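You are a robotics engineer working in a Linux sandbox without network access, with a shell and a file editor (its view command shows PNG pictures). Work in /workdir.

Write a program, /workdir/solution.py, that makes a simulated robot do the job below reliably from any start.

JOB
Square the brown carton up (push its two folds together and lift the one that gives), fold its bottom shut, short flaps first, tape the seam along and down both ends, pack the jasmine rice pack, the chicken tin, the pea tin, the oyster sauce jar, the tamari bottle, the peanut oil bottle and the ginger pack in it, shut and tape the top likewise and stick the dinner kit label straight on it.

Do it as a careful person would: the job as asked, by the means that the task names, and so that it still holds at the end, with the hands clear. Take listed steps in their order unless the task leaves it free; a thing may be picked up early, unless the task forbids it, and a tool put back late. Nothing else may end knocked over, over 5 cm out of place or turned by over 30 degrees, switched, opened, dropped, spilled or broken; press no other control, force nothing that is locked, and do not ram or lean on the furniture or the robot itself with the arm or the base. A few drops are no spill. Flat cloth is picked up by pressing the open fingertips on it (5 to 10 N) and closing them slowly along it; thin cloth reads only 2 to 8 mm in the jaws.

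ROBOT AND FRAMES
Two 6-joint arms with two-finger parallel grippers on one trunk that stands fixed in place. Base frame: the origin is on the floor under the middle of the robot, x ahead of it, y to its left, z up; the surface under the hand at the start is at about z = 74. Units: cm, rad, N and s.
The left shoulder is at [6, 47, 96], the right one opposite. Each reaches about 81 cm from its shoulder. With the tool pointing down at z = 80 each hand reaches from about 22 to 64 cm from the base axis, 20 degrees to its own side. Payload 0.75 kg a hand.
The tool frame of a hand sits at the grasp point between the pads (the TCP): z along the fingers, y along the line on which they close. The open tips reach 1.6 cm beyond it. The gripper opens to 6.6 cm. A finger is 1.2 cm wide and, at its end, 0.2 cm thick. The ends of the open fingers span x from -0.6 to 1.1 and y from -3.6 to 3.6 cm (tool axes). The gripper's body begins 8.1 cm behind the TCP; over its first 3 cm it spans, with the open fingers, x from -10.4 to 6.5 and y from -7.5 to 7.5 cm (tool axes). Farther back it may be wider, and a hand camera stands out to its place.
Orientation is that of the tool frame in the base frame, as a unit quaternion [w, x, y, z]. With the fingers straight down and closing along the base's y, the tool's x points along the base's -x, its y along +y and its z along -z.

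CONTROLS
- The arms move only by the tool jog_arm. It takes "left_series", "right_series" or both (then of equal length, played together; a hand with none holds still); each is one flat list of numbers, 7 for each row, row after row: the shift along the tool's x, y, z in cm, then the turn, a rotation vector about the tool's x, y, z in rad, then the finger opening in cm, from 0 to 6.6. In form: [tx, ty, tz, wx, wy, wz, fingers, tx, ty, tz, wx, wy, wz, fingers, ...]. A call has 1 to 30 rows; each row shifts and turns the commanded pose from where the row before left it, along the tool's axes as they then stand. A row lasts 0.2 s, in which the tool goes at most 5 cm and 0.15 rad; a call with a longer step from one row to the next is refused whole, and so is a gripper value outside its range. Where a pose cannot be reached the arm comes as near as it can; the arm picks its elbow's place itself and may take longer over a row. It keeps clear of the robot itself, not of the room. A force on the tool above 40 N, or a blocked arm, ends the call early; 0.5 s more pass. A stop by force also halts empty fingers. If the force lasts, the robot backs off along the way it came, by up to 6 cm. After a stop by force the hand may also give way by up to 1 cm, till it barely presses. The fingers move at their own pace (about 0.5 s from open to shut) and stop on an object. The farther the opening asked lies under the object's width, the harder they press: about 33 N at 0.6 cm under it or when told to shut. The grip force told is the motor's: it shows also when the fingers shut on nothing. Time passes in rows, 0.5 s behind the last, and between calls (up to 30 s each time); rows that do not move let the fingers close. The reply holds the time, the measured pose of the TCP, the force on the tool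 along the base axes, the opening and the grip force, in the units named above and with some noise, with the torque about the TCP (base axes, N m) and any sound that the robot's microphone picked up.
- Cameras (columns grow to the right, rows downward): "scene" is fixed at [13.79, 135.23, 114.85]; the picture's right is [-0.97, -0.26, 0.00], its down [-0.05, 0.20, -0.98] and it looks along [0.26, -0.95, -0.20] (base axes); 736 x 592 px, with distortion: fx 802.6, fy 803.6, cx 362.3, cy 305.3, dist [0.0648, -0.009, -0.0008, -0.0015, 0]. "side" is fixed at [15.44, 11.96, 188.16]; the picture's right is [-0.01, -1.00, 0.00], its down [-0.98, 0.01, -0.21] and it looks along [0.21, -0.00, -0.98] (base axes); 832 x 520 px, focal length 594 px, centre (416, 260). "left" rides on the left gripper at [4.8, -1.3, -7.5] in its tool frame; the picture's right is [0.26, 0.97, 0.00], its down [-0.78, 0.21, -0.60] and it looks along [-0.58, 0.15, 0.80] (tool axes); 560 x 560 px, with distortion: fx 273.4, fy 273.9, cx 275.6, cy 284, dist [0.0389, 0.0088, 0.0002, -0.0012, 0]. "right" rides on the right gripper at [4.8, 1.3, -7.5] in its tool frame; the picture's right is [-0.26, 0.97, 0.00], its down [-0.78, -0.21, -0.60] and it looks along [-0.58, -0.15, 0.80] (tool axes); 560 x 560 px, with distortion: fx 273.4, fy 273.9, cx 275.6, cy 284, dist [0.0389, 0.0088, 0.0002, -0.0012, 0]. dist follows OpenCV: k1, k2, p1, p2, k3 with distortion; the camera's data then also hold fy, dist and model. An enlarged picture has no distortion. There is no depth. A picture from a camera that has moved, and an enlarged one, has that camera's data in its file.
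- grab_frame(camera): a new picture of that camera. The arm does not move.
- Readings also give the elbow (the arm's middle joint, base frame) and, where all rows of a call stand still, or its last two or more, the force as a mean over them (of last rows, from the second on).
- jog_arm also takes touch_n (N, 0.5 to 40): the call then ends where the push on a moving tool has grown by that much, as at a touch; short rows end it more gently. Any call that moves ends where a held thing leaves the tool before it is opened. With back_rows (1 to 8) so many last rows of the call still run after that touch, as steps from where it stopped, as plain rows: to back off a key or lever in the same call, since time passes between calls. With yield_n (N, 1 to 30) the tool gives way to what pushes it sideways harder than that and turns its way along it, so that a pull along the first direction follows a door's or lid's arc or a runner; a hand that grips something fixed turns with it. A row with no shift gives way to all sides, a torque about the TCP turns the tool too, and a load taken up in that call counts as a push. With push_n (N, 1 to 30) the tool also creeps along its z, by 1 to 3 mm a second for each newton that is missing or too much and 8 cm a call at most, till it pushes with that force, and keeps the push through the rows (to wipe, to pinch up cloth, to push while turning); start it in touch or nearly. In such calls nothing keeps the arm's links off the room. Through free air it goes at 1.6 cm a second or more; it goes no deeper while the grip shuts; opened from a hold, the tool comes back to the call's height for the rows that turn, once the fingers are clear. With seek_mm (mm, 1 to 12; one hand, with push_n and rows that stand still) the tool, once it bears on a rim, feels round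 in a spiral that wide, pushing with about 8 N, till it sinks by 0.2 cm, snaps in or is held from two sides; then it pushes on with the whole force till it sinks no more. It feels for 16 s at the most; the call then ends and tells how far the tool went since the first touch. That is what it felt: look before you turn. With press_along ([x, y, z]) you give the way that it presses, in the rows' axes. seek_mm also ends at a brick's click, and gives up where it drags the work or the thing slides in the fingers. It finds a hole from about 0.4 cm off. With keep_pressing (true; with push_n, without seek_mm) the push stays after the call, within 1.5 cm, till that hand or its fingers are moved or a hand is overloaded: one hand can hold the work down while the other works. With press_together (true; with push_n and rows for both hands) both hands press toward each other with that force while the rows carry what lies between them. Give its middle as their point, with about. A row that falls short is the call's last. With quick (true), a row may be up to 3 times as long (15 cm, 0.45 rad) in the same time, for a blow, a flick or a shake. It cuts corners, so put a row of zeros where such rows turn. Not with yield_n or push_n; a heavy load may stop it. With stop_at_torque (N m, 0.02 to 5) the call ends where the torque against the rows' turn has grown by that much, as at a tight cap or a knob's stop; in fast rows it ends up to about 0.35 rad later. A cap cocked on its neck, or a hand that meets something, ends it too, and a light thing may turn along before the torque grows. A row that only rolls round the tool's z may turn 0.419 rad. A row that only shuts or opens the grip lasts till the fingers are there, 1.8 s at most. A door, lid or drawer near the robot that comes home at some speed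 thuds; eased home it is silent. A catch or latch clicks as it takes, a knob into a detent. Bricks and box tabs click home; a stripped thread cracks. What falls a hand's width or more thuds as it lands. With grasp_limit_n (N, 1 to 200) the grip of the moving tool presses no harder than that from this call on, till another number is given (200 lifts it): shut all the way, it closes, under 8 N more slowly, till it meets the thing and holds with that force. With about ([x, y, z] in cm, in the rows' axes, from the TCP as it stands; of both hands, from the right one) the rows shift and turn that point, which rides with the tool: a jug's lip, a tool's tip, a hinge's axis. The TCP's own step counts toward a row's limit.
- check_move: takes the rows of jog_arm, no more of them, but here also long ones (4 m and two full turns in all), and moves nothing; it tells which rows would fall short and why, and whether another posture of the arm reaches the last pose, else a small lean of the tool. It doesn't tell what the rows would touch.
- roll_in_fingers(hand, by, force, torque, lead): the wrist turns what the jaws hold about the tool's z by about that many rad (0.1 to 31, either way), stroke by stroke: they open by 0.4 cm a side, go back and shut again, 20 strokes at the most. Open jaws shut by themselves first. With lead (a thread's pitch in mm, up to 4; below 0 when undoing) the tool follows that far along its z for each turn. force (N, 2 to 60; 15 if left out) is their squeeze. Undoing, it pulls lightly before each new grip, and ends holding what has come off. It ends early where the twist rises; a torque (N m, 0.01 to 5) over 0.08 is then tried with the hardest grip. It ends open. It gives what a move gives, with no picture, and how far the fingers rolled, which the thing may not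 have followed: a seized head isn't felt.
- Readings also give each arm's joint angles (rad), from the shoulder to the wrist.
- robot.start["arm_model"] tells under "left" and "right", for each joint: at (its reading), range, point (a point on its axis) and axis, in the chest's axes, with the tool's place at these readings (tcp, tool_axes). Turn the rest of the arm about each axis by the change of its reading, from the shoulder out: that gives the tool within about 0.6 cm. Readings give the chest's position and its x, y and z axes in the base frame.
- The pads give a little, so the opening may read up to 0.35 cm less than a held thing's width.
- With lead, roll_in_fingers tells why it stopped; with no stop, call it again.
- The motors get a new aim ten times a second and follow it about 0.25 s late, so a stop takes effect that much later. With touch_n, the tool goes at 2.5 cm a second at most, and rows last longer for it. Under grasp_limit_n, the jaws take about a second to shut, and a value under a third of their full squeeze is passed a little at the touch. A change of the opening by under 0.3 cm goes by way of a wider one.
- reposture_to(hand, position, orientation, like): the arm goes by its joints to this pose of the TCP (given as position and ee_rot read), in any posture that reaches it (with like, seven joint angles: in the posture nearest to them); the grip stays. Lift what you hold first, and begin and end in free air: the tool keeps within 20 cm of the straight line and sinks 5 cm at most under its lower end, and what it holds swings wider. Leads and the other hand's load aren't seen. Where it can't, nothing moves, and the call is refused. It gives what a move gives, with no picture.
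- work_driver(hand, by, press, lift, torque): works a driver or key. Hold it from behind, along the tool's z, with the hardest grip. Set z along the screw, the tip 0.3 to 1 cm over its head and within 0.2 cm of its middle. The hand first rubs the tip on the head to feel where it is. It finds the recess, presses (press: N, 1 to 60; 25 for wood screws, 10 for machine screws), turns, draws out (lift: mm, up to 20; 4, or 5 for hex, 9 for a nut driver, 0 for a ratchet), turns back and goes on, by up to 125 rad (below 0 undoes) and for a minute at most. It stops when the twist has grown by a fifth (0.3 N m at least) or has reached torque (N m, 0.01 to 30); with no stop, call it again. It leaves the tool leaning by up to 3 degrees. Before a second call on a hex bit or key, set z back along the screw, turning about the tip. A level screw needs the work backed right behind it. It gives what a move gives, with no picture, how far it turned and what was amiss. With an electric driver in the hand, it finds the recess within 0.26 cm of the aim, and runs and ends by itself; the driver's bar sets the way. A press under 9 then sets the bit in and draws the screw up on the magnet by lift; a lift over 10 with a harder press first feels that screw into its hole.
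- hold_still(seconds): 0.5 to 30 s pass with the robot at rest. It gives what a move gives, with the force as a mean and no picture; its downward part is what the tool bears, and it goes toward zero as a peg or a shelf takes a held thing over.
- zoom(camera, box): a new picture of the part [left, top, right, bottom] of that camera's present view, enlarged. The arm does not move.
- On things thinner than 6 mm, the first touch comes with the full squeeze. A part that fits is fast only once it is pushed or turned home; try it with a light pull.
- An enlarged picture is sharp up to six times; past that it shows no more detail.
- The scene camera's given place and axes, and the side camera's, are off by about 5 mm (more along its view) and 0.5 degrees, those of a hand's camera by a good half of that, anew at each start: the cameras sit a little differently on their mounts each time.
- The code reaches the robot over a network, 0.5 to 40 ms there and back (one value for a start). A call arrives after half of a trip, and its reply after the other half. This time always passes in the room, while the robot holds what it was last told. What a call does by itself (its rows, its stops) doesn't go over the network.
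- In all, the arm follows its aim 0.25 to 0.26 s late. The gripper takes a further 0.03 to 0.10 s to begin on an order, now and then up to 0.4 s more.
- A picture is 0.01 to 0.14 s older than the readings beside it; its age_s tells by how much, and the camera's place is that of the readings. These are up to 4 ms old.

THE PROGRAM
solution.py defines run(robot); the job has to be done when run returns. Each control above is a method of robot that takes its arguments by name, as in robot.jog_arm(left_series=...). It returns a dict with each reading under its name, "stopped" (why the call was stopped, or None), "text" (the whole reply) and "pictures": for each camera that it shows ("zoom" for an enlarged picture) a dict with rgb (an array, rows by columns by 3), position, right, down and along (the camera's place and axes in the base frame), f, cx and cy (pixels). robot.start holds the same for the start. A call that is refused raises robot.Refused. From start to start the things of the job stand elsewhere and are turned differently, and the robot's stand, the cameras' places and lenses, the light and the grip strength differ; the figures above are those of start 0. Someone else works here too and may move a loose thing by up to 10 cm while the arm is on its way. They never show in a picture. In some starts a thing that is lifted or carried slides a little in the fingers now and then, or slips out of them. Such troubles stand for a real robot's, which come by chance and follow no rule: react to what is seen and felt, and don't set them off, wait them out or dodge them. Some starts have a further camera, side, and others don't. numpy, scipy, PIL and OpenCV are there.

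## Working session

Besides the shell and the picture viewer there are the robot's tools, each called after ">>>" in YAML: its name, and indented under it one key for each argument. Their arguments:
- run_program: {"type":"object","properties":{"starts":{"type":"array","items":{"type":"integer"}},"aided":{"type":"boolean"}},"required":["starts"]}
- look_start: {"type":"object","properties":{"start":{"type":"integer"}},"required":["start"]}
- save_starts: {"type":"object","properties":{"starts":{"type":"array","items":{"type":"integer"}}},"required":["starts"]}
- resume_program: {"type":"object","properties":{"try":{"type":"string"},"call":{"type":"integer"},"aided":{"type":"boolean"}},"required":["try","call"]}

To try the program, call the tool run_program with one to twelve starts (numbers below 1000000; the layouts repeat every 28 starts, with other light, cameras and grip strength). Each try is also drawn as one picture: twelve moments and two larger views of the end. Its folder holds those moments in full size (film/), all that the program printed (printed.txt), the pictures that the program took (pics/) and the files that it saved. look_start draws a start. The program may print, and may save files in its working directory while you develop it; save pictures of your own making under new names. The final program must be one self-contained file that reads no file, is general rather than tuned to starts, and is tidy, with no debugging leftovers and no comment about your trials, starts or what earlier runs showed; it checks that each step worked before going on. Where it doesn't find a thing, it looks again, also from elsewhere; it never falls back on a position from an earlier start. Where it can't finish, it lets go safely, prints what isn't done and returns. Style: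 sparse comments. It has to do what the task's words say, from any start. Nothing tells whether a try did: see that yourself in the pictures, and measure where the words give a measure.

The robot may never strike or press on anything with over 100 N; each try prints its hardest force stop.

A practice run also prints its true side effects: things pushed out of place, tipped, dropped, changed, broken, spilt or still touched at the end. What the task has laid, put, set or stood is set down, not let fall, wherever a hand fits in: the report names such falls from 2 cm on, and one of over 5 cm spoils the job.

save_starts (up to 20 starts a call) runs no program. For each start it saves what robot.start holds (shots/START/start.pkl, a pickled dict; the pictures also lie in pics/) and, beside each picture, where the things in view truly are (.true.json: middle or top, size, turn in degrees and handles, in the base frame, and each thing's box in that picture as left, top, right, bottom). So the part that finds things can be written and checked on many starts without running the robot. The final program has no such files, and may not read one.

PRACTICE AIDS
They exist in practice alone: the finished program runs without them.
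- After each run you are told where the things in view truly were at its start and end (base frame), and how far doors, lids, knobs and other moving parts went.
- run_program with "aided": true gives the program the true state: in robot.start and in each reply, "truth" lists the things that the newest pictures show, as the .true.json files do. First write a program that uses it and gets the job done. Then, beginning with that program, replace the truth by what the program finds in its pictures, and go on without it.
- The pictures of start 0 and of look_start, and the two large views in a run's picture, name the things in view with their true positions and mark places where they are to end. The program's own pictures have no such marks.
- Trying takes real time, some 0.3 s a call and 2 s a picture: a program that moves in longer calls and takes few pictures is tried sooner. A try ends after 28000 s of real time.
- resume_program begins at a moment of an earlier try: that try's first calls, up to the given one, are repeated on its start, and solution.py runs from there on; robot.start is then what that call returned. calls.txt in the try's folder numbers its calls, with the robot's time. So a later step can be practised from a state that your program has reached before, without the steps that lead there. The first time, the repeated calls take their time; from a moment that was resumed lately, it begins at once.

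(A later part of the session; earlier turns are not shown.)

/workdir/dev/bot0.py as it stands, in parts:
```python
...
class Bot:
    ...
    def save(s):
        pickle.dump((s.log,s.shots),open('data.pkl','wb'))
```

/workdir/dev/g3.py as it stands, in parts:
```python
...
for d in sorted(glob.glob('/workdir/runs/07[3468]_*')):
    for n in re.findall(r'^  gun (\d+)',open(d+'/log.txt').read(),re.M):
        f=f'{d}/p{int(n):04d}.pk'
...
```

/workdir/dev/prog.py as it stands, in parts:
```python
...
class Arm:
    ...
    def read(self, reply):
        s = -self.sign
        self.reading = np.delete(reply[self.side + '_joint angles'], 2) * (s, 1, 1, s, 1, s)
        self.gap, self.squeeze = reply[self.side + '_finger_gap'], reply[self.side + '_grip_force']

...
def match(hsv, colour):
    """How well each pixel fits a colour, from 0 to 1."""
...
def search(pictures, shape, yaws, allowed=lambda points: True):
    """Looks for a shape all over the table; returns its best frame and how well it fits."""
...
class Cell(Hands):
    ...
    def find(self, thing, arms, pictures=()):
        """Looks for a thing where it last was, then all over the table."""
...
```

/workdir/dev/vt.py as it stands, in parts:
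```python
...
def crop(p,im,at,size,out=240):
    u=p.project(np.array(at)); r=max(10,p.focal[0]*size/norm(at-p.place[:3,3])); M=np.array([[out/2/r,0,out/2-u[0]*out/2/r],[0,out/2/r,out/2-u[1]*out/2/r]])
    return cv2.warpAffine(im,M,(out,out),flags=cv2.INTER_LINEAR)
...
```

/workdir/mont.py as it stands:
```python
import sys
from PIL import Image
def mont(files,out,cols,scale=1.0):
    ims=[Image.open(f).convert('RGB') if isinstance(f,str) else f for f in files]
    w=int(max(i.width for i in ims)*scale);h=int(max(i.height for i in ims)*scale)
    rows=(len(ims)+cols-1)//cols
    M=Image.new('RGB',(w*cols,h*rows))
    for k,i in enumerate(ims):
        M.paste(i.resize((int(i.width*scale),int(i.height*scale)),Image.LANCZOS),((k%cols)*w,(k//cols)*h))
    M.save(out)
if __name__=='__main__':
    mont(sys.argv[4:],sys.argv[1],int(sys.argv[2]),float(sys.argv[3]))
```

View /workdir/runs/082_start91/film.png

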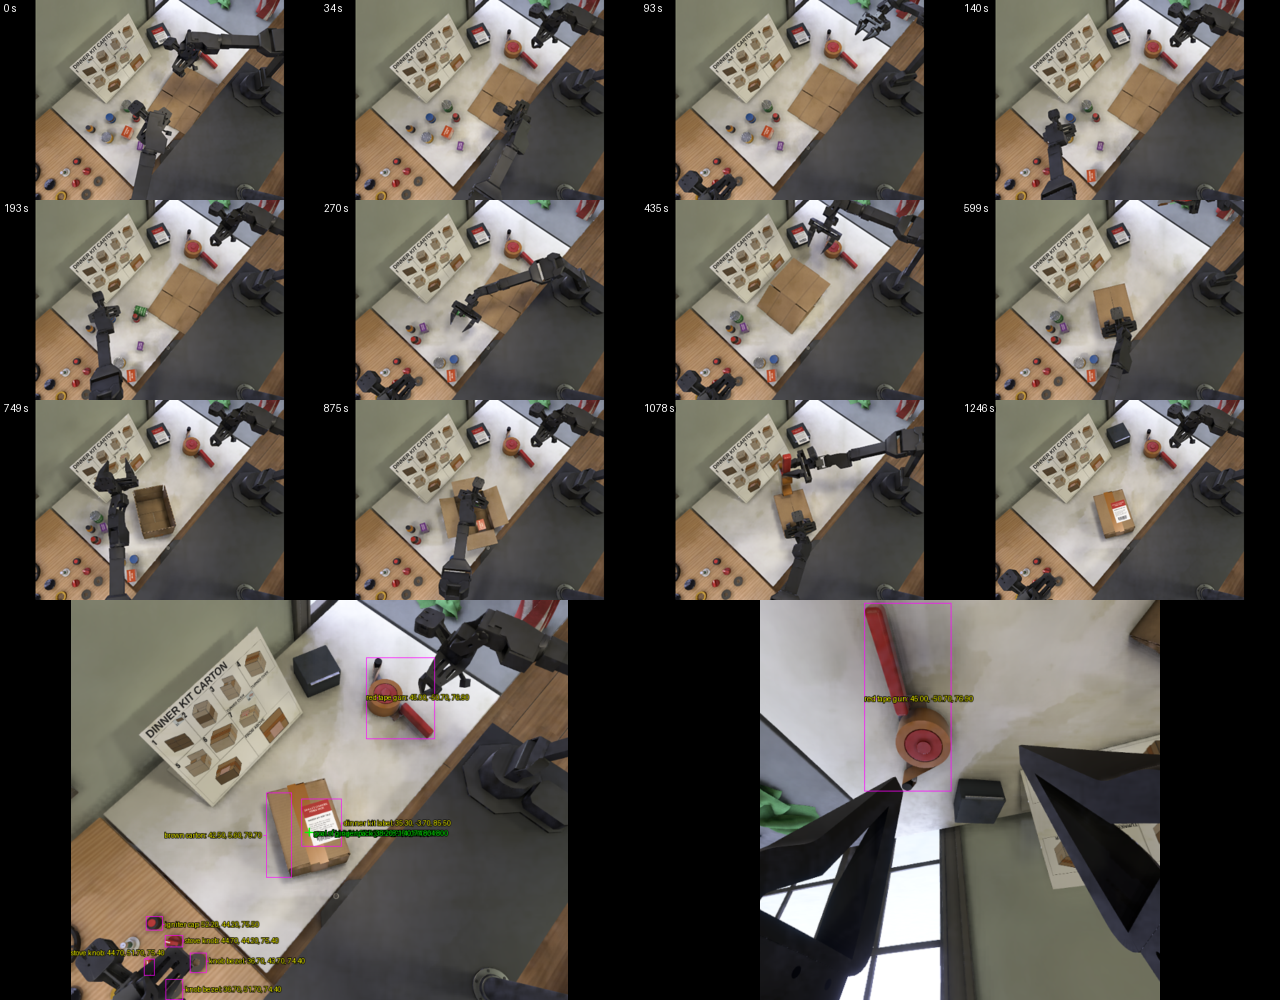

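```bash
cd /workdir && cat > dev/ends.py <<'EOF'
"""python3 dev/ends.py RUN first count -> v/a.jpg : rectified tape views of clean runs"""
import sys,glob,json,re,numpy as np,cv2
from PIL import Image,ImageDraw
run=sys.argv[1]; a=int(sys.argv[2]); n=int(sys.argv[3])
dirs=sorted(glob.glob(f'/workdir/runs/{run}_start*'),key=lambda d:int(d.split('start')[1]))[a:a+n]
S=270
M=Image.new('RGB',(S*7,S*len(dirs)))
for r,d in enumerate(dirs):
    fs=[f for f in sorted(glob.glob(d+'/pics/*.png')) if not f.split('/')[-1].startswith('000')]
    seq=''.join('L' if 'left' in f.split('/')[-1] else 'R' for f in fs)
    ms=[m.end() for m in re.finditer('LLL+R{3,5}L',seq) if m.start()>22]
    ch=[]
    for e in (ms[-2:] if len(ms)>1 else ms): ch+=fs[e-3:e]
    ch.append(fs[-1])
    print(d.split('/')[-1],len(ms),[c.split('/')[-1][:3] for c in ch])
    for k,f in enumerate(ch):
        im=Image.open(f).convert('RGB').crop((110,40,450,380)).resize((S,S),Image.LANCZOS)
        ImageDraw.Draw(im).text((3,3),d.split('start')[1]+' '+f.split('/')[-1][:3],fill=(255,255,0))
        M.paste(im,(k*S,r*S))
M.save('/workdir/v/a.jpg',quality=90)
EOF
python3 dev/ends.py 082 0 4; cp v/a.jpg v/e0.jpg; python3 dev/ends.py 082 4 4; cp v/a.jpg v/e1.jpg; python3 dev/ends.py 082 8 4; cp v/a.jpg v/e2.jpg
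```

```text
082_start84 2 ['345', '349', '352', '563', '567', '576', '679']
082_start85 2 ['363', '366', '369', '615', '619', '629', '731']
082_start86 2 ['332', '335', '339', '549', '553', '562', '669']
082_start87 3 ['610', '615', '624', '689', '692', '695', '739']
082_start88 2 ['314', '317', '321', '541', '545', '554', '659']
082_start89 2 ['366', '369', '372', '604', '608', '618', '721']
082_start90 3 ['580', '584', '593', '657', '660', '664', '710']
082_start91 3 ['451', '454', '457', '673', '676', '686', '788']
082_start92 2 ['326', '329', '332', '544', '548', '558', '661']
082_start93 2 ['341', '344', '347', '575', '579', '588', '693']
082_start94 3 ['548', '552', '561', '638', '641', '644', '689']
082_start95 3 ['532', '536', '545', '621', '624', '627', '672']
```

View /workdir/v/e0.jpg

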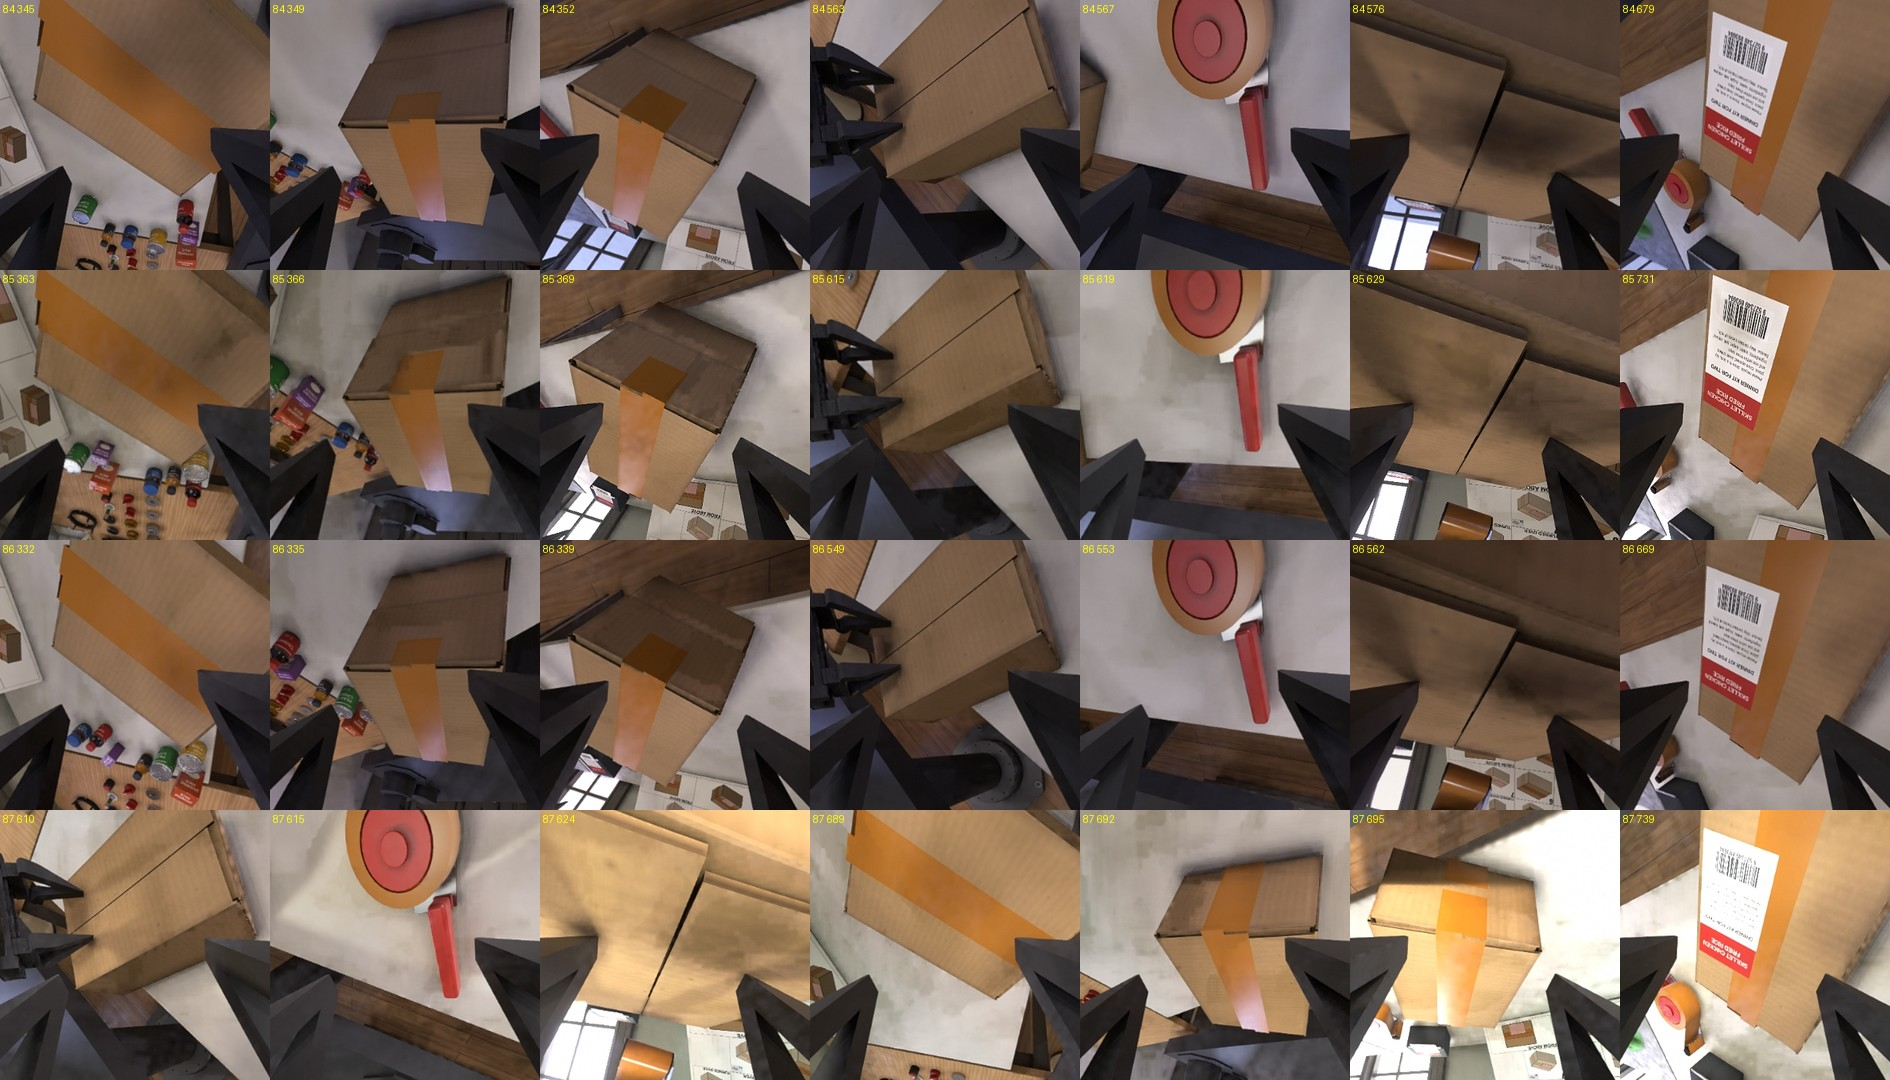

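```bash
cd /workdir && cat > dev/ends.py <<'EOF'
"""python3 dev/ends.py RUN -> v/a.jpg : far end, near end, label of clean runs"""
import sys,glob
from PIL import Image,ImageDraw
run=sys.argv[1]
dirs=sorted(glob.glob(f'/workdir/runs/{run}_start*'),key=lambda d:int(d.split('start')[1]))
S=260; H=220
M=Image.new('RGB',(S*6,H*((len(dirs)+1)//2)))
for r,d in enumerate(dirs):
    fs=sorted((f for f in glob.glob(d+'/pics/*.png') if not f.split('/')[-1].startswith('000')),key=lambda f:int(f.split('/')[-1].split('_')[0]))
    L=[i for i,f in enumerate(fs) if 'left' in f.split('/')[-1]]
    for k,f in enumerate((fs[L[-2]-1],fs[L[-2]],fs[-1])):
        im=Image.open(f).convert('RGB').crop((110,40,450,328) if k<2 else (70,0,490,355)).resize((S,H),Image.LANCZOS)
        ImageDraw.Draw(im).text((3,3),d.split('start')[1]+' '+f.split('/')[-1][:3],fill=(255,255,0))
        M.paste(im,((k+3*(r%2))*S,(r//2)*H))
M.save('/workdir/v/a.jpg',quality=90)
EOF
python3 dev/ends.py 082
```

```text
(no output)
```

View /workdir/v/a.jpg

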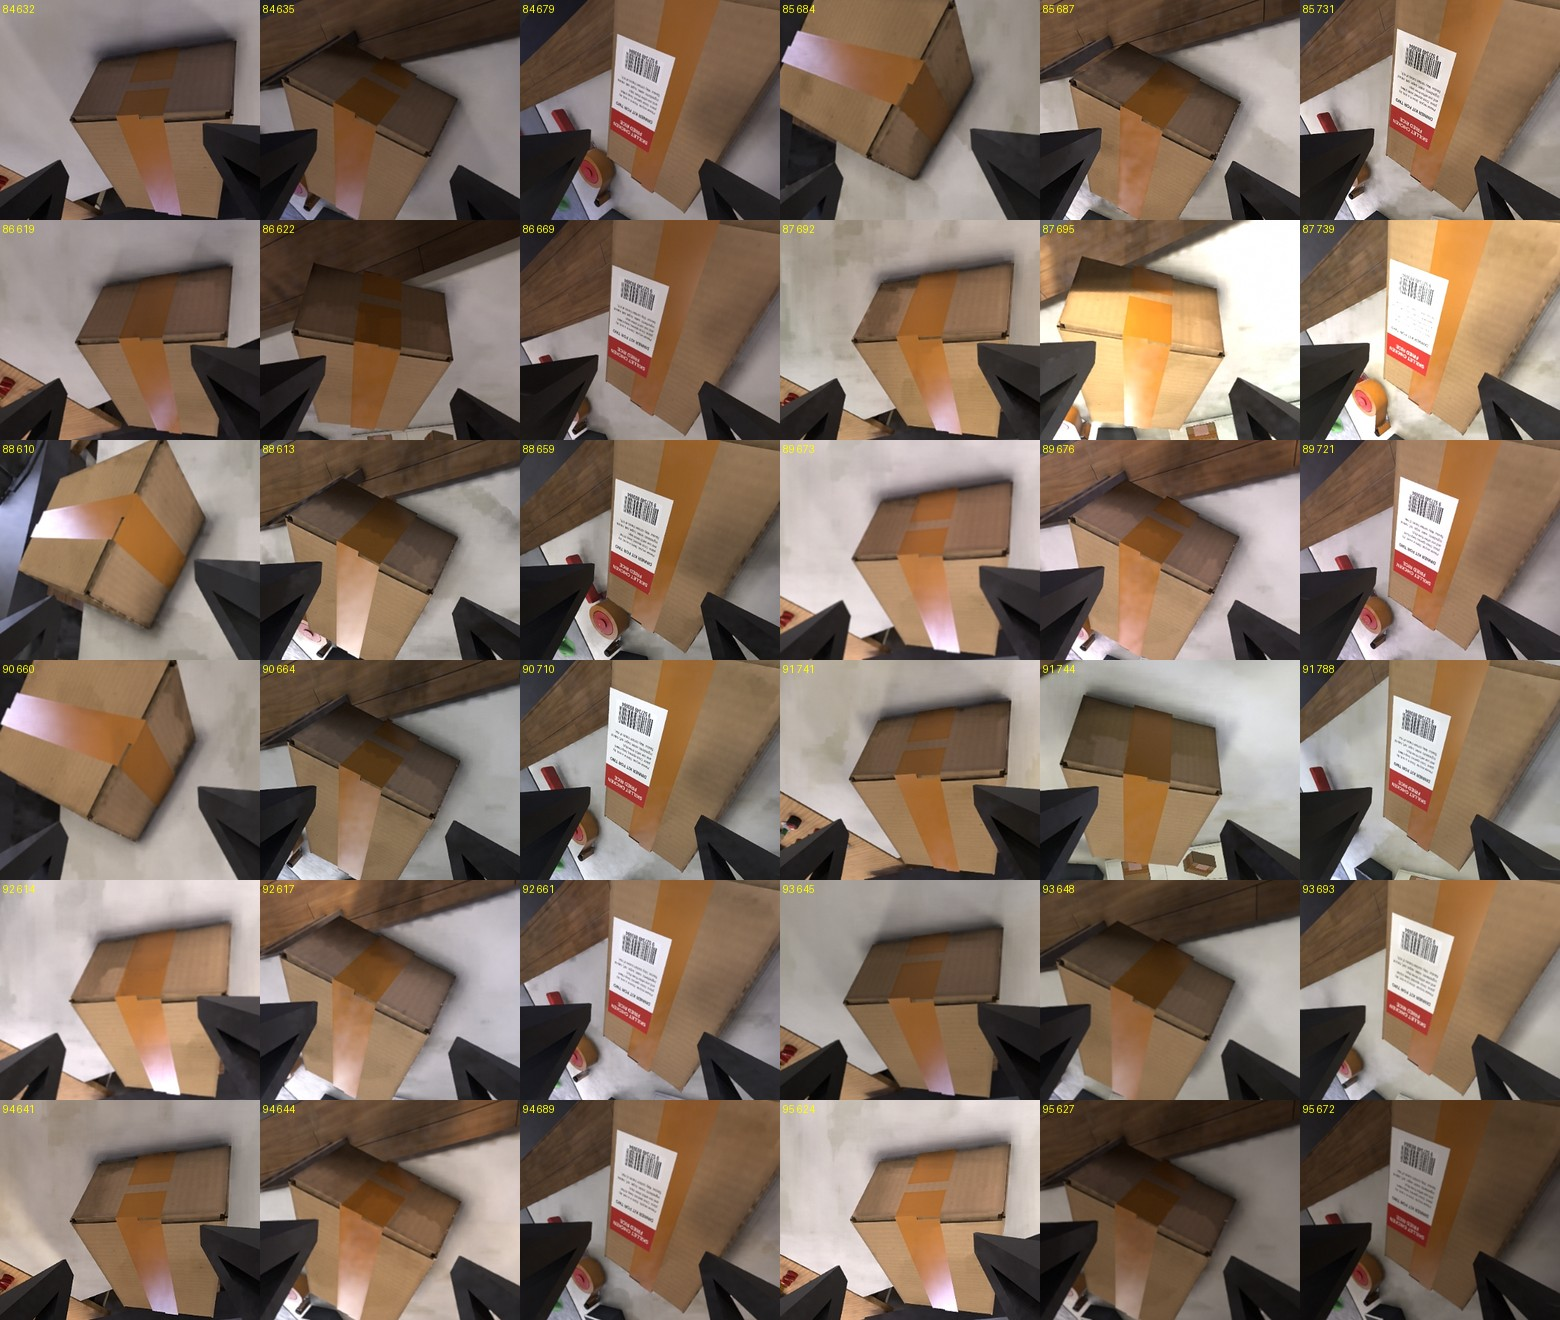

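```bash
cd /workdir && ls runs/003_start2/pics/ | grep zoom.png; python3 mont.py v/b.jpg 2 0.8 $(ls runs/003_start2/pics/*zoom.png | head -4); python3 -c "
from PIL import Image; print(Image.open('v/b.jpg').size)"; for s in 85 89 90 91 93; do echo == $s; grep -n -i "left the\|slip\|thud\|crash" runs/082_start$s/calls.txt | cut -c1-260 | head -5; done; head -c 600 runs/082_start85/calls.txt
```

```text
001_zoom.png
002_zoom.png
003_zoom.png
004_zoom.png
005_zoom.png
006_zoom.png
007_zoom.png
008_zoom.png
009_zoom.png
(1330, 942)
== 85
== 89
== 90
== 91
== 93
1 2.4 s jog_arm
2 4.7 s jog_arm
3 6.3 s jog_arm
4 7.3 s hold_still
5 7.3 s grab_frame
6 8.9 s jog_arm
7 9.9 s hold_still
8 9.9 s grab_frame
9 11.8 s jog_arm
10 12.8 s hold_still
11 12.9 s grab_frame
12 14.2 s jog_arm
13 15.2 s hold_still
14 15.3 s grab_frame
15 17.2 s jog_arm
16 18.9 s jog_arm
17 19.9 s hold_still
18 19.9 s grab_frame
19 21.5 s jog_arm
20 22.5 s hold_still
21 22.5 s grab_frame
22 24.3 s jog_arm
23 25.3 s hold_still
24 25.3 s grab_frame
25 26.7 s jog_arm
26 27.7 s hold_still
27 27.7 s grab_frame
28 29.8 s jog_arm
29 33.8 s jog_arm
30 34.9 s hold_still
31 34.9 s grab_frame
32 37
```

View /workdir/v/b.jpg

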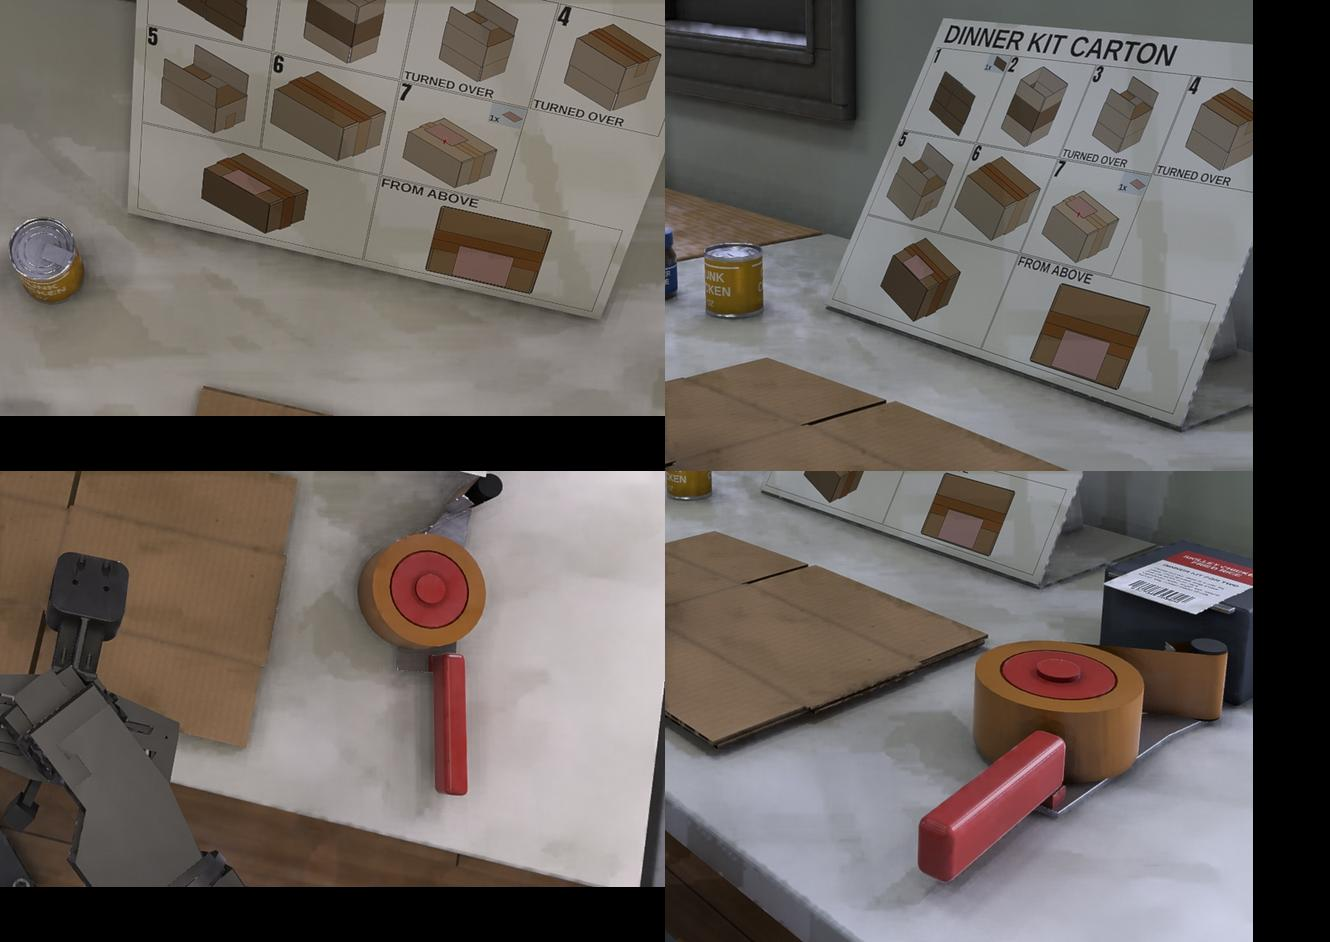

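```bash
cd /workdir && for d in runs/07[2-9]_* runs/08[01]_*; do [ -f $d/log.txt ] && grep -H -E "RETRY|FAIL" $d/log.txt | cut -c6-150; done | sed 's#/log.txt##' | head -70; cat dev/hook.py | head -70
```

```text
072_start16:  RETRY 366 something slipped out of the fingers [('<lambda>', 1739), ('pack', 1195), ('place', 1121)]
072_start16:FAIL 19 tape the top Trouble('stopped in row 6 (right hand): the force on the tool passed its limit at 40 N (the readings are
072_start20:  RETRY 162 the carton did not open [('open_up', 1333)]
072_start20:  RETRY 178 the carton did not open [('open_up', 1333)]
072_start20:FAIL 7 tape the bottom Trouble('stopped in row 6 (right hand): the force on the tool passed its limit at 40 N (the readings a
072_start26:FAIL 6 fold the bottom Trouble('stopped in row 8 (right hand): the force on the tool passed its limit at 40 N (the readings a
072_start3:  RETRY 99 something slipped out of the fingers [('<lambda>', 1728), ('make_room', 1282), ('make_handy', 1173), ('set_aside', 
072_start3:FAIL 5 square it Trouble('the carton does not look as it should') [('attempt', 1776), ('square', 1380), ('measure', 1052)]
072_start6:FAIL 5 square it Trouble('the carton does not look as it should') [('attempt', 1776), ('square', 1380), ('measure', 1052)]
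072_start7:  RETRY 371 left hand out of reach, approached as far as the arm can [('<lambda>', 1739), ('pack', 1195), ('pick', 1105)]
072_start7:FAIL 19 tape the top Trouble('left hand out of reach, approached as far as the arm can') [('tape', 1646), ('reach', 571), ('tr
072_start8:FAIL 19 tape the top Trouble('right hand out of reach, approached as far as the arm can') [('measure', 1043), ('look', 943), (
072_start9:  RETRY 100 something slipped out of the fingers [('<lambda>', 1728), ('make_room', 1282), ('make_handy', 1173), ('set_aside',
072_start9:FAIL 6 fold the bottom Trouble('stopped in row 14 (left hand): the force on the tool passed its limit at 40 N (the readings ar
073_start10:FAIL 5 square it Trouble('the fingers missed the flap') [('attempt', 1839), ('square', 1395), ('take', 1392), ('clasp', 520),
073_start11:FAIL 5 square it Trouble('the fingers missed the flap') [('attempt', 1839), ('square', 1395), ('take', 1392), ('clasp', 520),
073_start12:FAIL 7 tape the bottom Trouble('the tape does not stick') [('attempt', 1839), ('tape', 1717), ('run_gun', 1674), ('require', 
073_start13:  RETRY 189 the carton did not open [('open_up', 1358)]
073_start13:FAIL 5 square it Trouble('the fingers missed the flap') [('attempt', 1839), ('square', 1395), ('take', 1392), ('clasp', 520),
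073_start17:  RETRY 439 the ginger pack stands out of reach [('<lambda>', 1802), ('pack', 1219)]
073_start17:  RETRY 444 the ginger pack stands out of reach [('<lambda>', 1802), ('pack', 1219)]
073_start17:  RETRY 449 the ginger pack stands out of reach [('<lambda>', 1802), ('pack', 1219)]
073_start17:  RETRY 454 the ginger pack stands out of reach [('<lambda>', 1802), ('pack', 1219)]
073_start17:FAIL 17 pack the ginger pack Trouble('the ginger pack stands out of reach') [('attempt', 1839), ('<lambda>', 1802), ('pack', 
073_start18:FAIL 7 tape the bottom Trouble('a hand is held up') [('run_gun', 1671), ('swing', 1647), ('move', 506), ('move', 656), ('foll
073_start19:  RETRY 73 the flat carton is not clearly seen [('survey', 1083), ('calibrate', 1004)]
073_start19:  RETRY 144 the flat carton is not clearly seen [('survey', 1083), ('calibrate', 1004)]
073_start19:  RETRY 215 the flat carton is not clearly seen [('survey', 1083), ('calibrate', 1004)]
073_start19:  RETRY 287 the flat carton is not clearly seen [('survey', 1083), ('calibrate', 1004)]
073_start19:FAIL 7 tape the bottom Trouble('the tape does not stick') [('attempt', 1839), ('tape', 1717), ('run_gun', 1674), ('require', 
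073_start22:FAIL 19 tape the top Trouble('the tape does not stick') [('attempt', 1839), ('tape', 1717), ('run_gun', 1674), ('require', 21
073_start23:FAIL 20 stick the label on Trouble('the label does not lie straight on the carton') [('attempt', 1839), ('label', 1784), ('re
073_start24:FAIL 5 square it Trouble('the fingers missed the flap') [('attempt', 1839), ('square', 1395), ('take', 1392), ('clasp', 520),
073_start26:FAIL 7 tape the bottom Trouble('the tape does not stick') [('attempt', 1839), ('tape', 1717), ('run_gun', 1674), ('require', 
073_start27:FAIL 5 square it Trouble('the fingers missed the flap') [('attempt', 1839), ('square', 1395), ('take', 1392), ('clasp', 520),
074_start1:  RETRY 461 something slipped out of the fingers [('<lambda>', 1835), ('pack', 1226), ('pick', 1146)]
074_start10:  RETRY 372 the fingers missed the pea tin [('<lambda>', 1835), ('pack', 1226), ('pick', 1143)]
074_start11:FAIL 7 tape the bottom Trouble('the roller of the tape gun is not to be seen') [('attempt', 1872), ('tape', 1743), ('run_gun'
074_start12:  RETRY 177 the carton did not open [('open_up', 1362)]
074_start12:FAIL 6 fold the bottom Trouble('a hand is held up') [('attempt', 1872), ('shut_bottom', 1489), ('both', 665), ('move', 661), 
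074_start13:  RETRY 189 the carton did not open [('open_up', 1362)]
074_start14:FAIL 7 tape the bottom Trouble('the roller of the tape gun is not to be seen') [('attempt', 1872), ('tape', 1743), ('run_gun'
074_start15:FAIL 7 tape the bottom Trouble('the roller of the tape gun is not to be seen') [('attempt', 1872), ('tape', 1743), ('run_gun'
074_start19:  RETRY 369 something slipped out of the fingers [('<lambda>', 1835), ('pack', 1226), ('pick', 1146)]
074_start25:  RETRY 452 something slipped out of the fingers [('<lambda>', 1835), ('pack', 1226), ('place', 1152)]
074_start27:  RETRY 410 something slipped out of the fingers [('<lambda>', 1835), ('pack', 1226), ('pick', 1146)]
074_start27:  RETRY 467 something slipped out of the fingers [('<lambda>', 1835), ('pack', 1226), ('pick', 1146)]
074_start27:  RETRY 488 something slipped out of the fingers [('<lambda>', 1835), ('pack', 1226), ('place', 1152)]
075_start11:FAIL 0 find everything ValueError() [('attempt', 1887)]
076_start28:FAIL 7 tape the bottom Trouble('a hand is held up') [('swing', 1731), ('move', 519), ('move', 675), ('follow', 652), ('tries'
076_start33:FAIL 7 tape the bottom Trouble('a hand is held up') [('swing', 1731), ('move', 519), ('move', 675), ('follow', 652), ('tries'
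076_start44:FAIL 7 tape the bottom Trouble('a hand is held up') [('swing', 1731), ('move', 519), ('move', 675), ('follow', 652), ('tries'
076_start48:FAIL 7 tape the bottom Trouble('a hand is held up') [('swing', 1731), ('move', 519), ('move', 675), ('follow', 652), ('tries'
078_start28:FAIL 7 tape the bottom Trouble('the tape does not stick') [('attempt', 1952), ('tape', 1824), ('run_gun', 1782), ('require', 
078_start41:  RETRY 101 something slipped out of the fingers [('<lambda>', 1904), ('make_room', 1373), ('make_handy', 1266), ('set_aside'
078_start41:  RETRY 210 the carton did not open [('open_up', 1423)]
078_start41:  RETRY 213 the right hand cannot work at [46.  6. 91.] [('open_up', 1406)]
078_start41:  RETRY 218 the right hand cannot work at [46.  6. 91.] [('open_up', 1406)]
078_start41:  RETRY 223 the right hand cannot work at [46.  6. 91.] [('open_up', 1406)]
078_start41:FAIL 3 open the carton Trouble('the right hand cannot work at [46.  6. 91.]') [('attempt', 1952), ('open_up', 1406), ('reach'
078_start54:FAIL 7 tape the bottom Trouble('the carton does not look as it should') [('attempt', 1952), ('tape', 1825), ('tape_shares', 1
079_start38:  RETRY 408 something slipped out of the fingers [('<lambda>', 1955), ('pack', 1292), ('place', 1216)]
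079_start38:  RETRY 476 the oyster sauce jar is not to be seen [('gather', 1982), ('find', 1082)]
079_start38:  RETRY 545 the oyster sauce jar is not to be seen [('gather', 1982), ('find', 1082)]
079_start38:  RETRY 614 the oyster sauce jar is not to be seen [('gather', 1982), ('find', 1082)]
079_start38:FAIL 14 pack the oyster sauce jar Trouble('the oyster sauce jar is not to be seen') [('attempt', 1991), ('gather', 1982), ('f
079_start43:  RETRY 101 the jasmine rice pack does not stay in its place [('<lambda>', 1945), ('make_room', 1381), ('make_handy', 1270), 
079_start43:  RETRY 132 the jasmine rice pack does not stay in its place [('<lambda>', 1945), ('make_room', 1381), ('make_handy', 1270), 
079_start43:  RETRY 160 the jasmine rice pack does not stay in its place [('<lambda>', 1945), ('make_room', 1381), ('make_handy', 1270), 
079_start43:FAIL 7 tape the bottom Trouble('something slipped out of the fingers') [('reach', 616), ('travel', 610), ('<genexpr>', 610), 


# ======== development harness ========
import pickle, os, sys, time, traceback
np.set_printoptions(precision=1, suppress=True, linewidth=250)
_LOG = open('log.txt', 'w'); _CALLS = open('moves.txt', 'w')
def log(*a): print(*a, file=_LOG, flush=True); print(*a, file=_CALLS, flush=True)
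def fmt(v): return '(' + ','.join('%.1f' % x for x in v) + ')'
class _Robot:
    def __init__(s, robot): s.r = robot; s.start = robot.start; s.Refused = robot.Refused; s.n = 0; s.truth = {}; s.now = {}; s.last = robot.start; s.see(robot.start)
    def see(s, r): s.now = {t['name']: t for t in r.get('truth') or []}; s.truth.update(s.now)
    def __getattr__(s, name):
        def call(**k):
            s.n += 1; r = getattr(s.r, name)(**k); s.see(r)
            if name in ('jog_arm', 'hold_still'): s.last = r
            if r['stopped']: log('   !!', s.n, r['stopped'])
            extra = {a: b for a, b in r.items() if a not in ('stopped', 'text', 'time', 'chest position', 'chest axes', 'pictures', 'truth', 'taken', 'stops so far') and 'stopped' not in a and not a.startswith(('left_', 'right_'))}
            extra = {a: b for a, b in extra.items() if 'joints allow' not in a}
            if extra and name != 'zoom': (log if set(extra) - {'heard'} or 'thud' in str(extra) else lambda *a: print(*a, file=_CALLS))('   --', s.n, extra)
            return r
        return call
def _where(): return ' '.join(f'{f.name}:{f.lineno}' for f in traceback.extract_stack()[:-2] if f.filename == __file__ and f.lineno > _FIRST and f.lineno < _LAST and f.name not in ('run', '<lambda>', 'attempt'))
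def _state():
    o = []
    for n, t in R.now.items():
        if 'now' in t and 'carton' in n: o.append('S=%.0f' % (180 - t['now'] if 'back' in n else t['now']) if 'wall' in n else ''.join(w[0] for w in n.split()[2:4]) + '=%.0f' % t['now'] if abs(t['now']) > 1.5 else '')
    t = R.now.get('brown carton')
    return ' '.join(sorted(set(o))) + (f" C{fmt(t['centre'])} y{t['yaw']:g} t{t['tilt']:g}" if t else '')
def _wrap(owner, name):
    def deco(f):
        old = getattr(owner, name) if owner else globals()[name]
        new = lambda *a, **k: f(old, *a, **k)
        setattr(owner, name, new) if owner else globals().__setitem__(name, new)
    return deco
@_wrap(Hands, 'play')
def _(old, c, tracks, *a, **k):
    try: return old(c, tracks, *a, **k)
    finally:
        print(R.n, R.last['time'], _where(), *[f"| {a.side[0]} {fmt(a.at[:3,3])} e{fmt(a.lag)} F{np.round(R.last[a.side+'_contact_force']).astype(int).tolist()} g{a.gap}{_feel(a)}" for a in tracks], _state(), file=_CALLS, flush=True)
        for a, t in tracks.items():
            if np.abs(t[-1] - a.reading).max() > 1.5 and not R.last['stopped']: log('   branch', R.n, t[-1], a.reading)
class _P(pickle.Pickler):
    def persistent_id(s, o): return o.__name__ if isinstance(o, type) and globals().get(o.__name__) is o else 'R' if o is R else None
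class _U(pickle.Unpickler):
    def persistent_load(s, n): return globals()[n]
def _dump(name, o): _P(open(name + '.pk', 'wb')).dump(o)
def _pstate(p): return {**vars(p), 'rgb': cv2.imencode('.jpg', p.rgb[..., ::-1], [1, 97])[1], 'clear': cv2.imencode('.png', p.clear)[1]}
def _pset(p, d): vars(p).update(d, rgb=np.ascontiguousarray(cv2.imdecode(d['rgb'], 1)[..., ::-1]), clear=cv2.imdecode(d['clear'], 0))
Picture.__getstate__, Picture.__setstate__ = _pstate, _pset
_SEEN = []; _FITS = []; _ALL = []
@_wrap(Cell, 'picture')
def _(old, c, *a, **k):
    p = old(c, *a, **k); p.n = R.n; p.truth = dict(R.now); p.where = _where(); _SEEN[:] = [p]; _dump(f'p{R.n:04d}', p); return p
@_wrap(None, 'fit')
def _(old, *a, **k):
    r = old(*a, **k); _FITS[:] = [r]; _ALL.append(r); return r
_Q = [0]
@_wrap(None, 'refine')
def _(old, *a, **k):
    r = old(*a, **k); _Q[0] = r[1]; return r
def _draw(name, parts):
    p = _SEEN[0]; im = p.rgb[..., ::-1].copy()
    for u in Outline(p, parts, 2).pixels: cv2.circle(im, tuple(np.rint(u).astype(int).tolist()), 1, (0, 255, 0), -1)
    cv2.putText(im, f'{START} {R.n} {name}', (5, 25), 0, .8, (0, 255, 255), 2); cv2.imwrite(f'v_{R.n:04d}_{name}.jpg', im)
def _off(th):
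    n = {'tape gun': 'red tape gun', 'label feeder': 'dinner kit label'}.get(th.name, th.name); t = R.truth.get(n)
    if not t or th.frame is None: return f'{th.name[:4]} ?'
    c = th.frame @ shift(0, 0, 0 if 'label' in n else 2.9 if 'gun' in n else th.height / 2)
    return f"{th.name[:4]}{fmt(c[:2,3]-t['centre'][:2])}" + ('' if th.round else '%.0f' % wrap(bearing(th.frame[:3, 0]) - t['yaw'] - 90 * ('label' in n), 180)) + (f" TILT{t['tilt']}" if t['tilt'] > 3 else '')
def _coff(c):
```

```bash
cd /workdir && for d in runs/079_* runs/08[01]_*; do [ -f $d/log.txt ] && grep -H -E "RETRY.*slipped|FAIL" $d/log.txt | cut -c6-200; done | sed 's#/log.txt##;s/something slipped out of the fingers/SLIP/' | tail -12; echo; python3 - <<'EOF'
import glob,re
for d in sorted(glob.glob('/workdir/runs/0[678]*_start*')):
    try: L=open(d+'/moves.txt').read().split('\n')
    except: continue
    for i,l in enumerate(L):
        if l.startswith('   !!') and ('left the' in l or 'slip' in l):
            nxt=[x for x in L[i:i+6] if re.match(r'\d+ ',x)][:1]
            prev=[x for x in L[:i] if re.match(r'\d+ ',x)]
            cl=[x for x in prev if re.search(r'(pick|take_gun|take_flap):',x)]
            m=re.search(r'\| . (\([^)]*\))',nxt[0]) if nxt else None
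            print(d.split('/')[-1],nxt[0].split('|')[0][:10], re.sub(r':\d+','',nxt[0].split('|')[0])[10:][-40:],m and m.group(1),'t_lastpick',cl[-1].split()[1], l[l.find('row'):][:8])
EOF
```

```text
079_start38:  RETRY 408 SLIP [('<lambda>', 1955), ('pack', 1292), ('place', 1216)]
079_start38:FAIL 14 pack the oyster sauce jar Trouble('the oyster sauce jar is not to be seen') [('attempt', 1991), ('gather', 1982), ('find', 1082)]
079_start43:FAIL 7 tape the bottom Trouble('SLIP') [('reach', 616), ('travel', 610), ('<genexpr>', 610), ('play', 661), ('check_load', 440)]
079_start45:  RETRY 131 SLIP [('<lambda>', 1945), ('make_room', 1381), ('make_handy', 1270), ('set_aside', 1260), ('place', 1216)]
079_start47:FAIL 9 turn the carton over Trouble('the right hand cannot work at [ 29. -13.  92.]') [('attempt', 1992), ('turn_over', 1590), ('reach', 615), ('require', 21)]
079_start55:  RETRY 101 SLIP [('<lambda>', 1945), ('make_room', 1381), ('make_handy', 1270), ('set_aside', 1260), ('place', 1216)]
079_start55:  RETRY 135 SLIP [('<lambda>', 1945), ('make_room', 1381), ('make_handy', 1270), ('set_aside', 1260), ('pick', 1201)]
079_start55:FAIL 7 tape the bottom Trouble('SLIP') [('move', 534), ('move', 692), ('follow', 672), ('play', 661), ('check_load', 440)]
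080_start43:FAIL 7 tape the bottom Trouble('the right hand cannot work at [ 49. -29. 114.]') [('retrieve_gun', 1774), ('take_gun', 1726), ('approach', 1688), ('reach', 619), ('require', 2
081_start47:  RETRY 116 SLIP [('<lambda>', 1977), ('make_room', 1385), ('make_handy', 1274), ('set_aside', 1264), ('place', 1220)]
081_start55:  RETRY 448 SLIP [('<lambda>', 1987), ('pack', 1296), ('pick', 1205)]

060_start3 358 635.8  pack place  (57.4,46.1,90.4) t_lastpick 634.6 row 4 (l
064_start20 99 151.2 m ake_room make_handy set_aside place  (57.2,13.2,99.3) t_lastpick 148.7 row 8 (l
064_start3 169 230.4  make_room make_handy set_aside place  (39.3,12.9,90.1) t_lastpick 228.2 row 8 (l
064_start5 113 168.7  make_room make_handy set_aside place  (33.7,21.8,85.7) t_lastpick 167.5 row 4 (l
072_start16 366 659.0  pack place  (43.2,15.4,102.2) t_lastpick 657.0 row 8 (l
072_start3 99 144.5 m ake_room make_handy set_aside place  (40.1,25.6,95.0) t_lastpick 142.5 row 8 (l
072_start9 100 152.1  make_room make_handy set_aside place  (38.7,13.7,86.9) t_lastpick 151.1 row 3 (l
074_start25 452 789.4  pack place  (46.5,18.6,103.1) t_lastpick 787.3 row 8 (l
074_start27 410 736.3  pack pick  (25.6,33.5,85.4) t_lastpick 734.2 row 3 (l
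074_start27 488 843.5  pack place  (34.2,14.7,101.3) t_lastpick 841.5 row 8 (l
078_start41 101 155.3  make_room make_handy set_aside place  (51.0,40.2,87.1) t_lastpick 151.1 row 4 (l
079_start38 408 705.9  pack place  (33.4,31.1,90.5) t_lastpick 701.8 row 3 (l
079_start45 131 184.6  make_room make_handy set_aside place  (49.7,35.9,93.5) t_lastpick 180.6 row 4 (l
079_start55 101 144.6  make_room make_handy set_aside place  (52.8,28.8,90.8) t_lastpick 140.6 row 4 (l
079_start55 135 183.0  make_room make_handy set_aside pick  (57.9,37.8,86.2) t_lastpick 178.2 row 3 (l
079_start55 411 660.7  tape run_gun return_gun  (40.7,-39.5,81.0) t_lastpick 569.1 row 16 (Traceback (most recent call last):
  File "<stdin>", line 11, in <module>
IndexError: list index out of range
```

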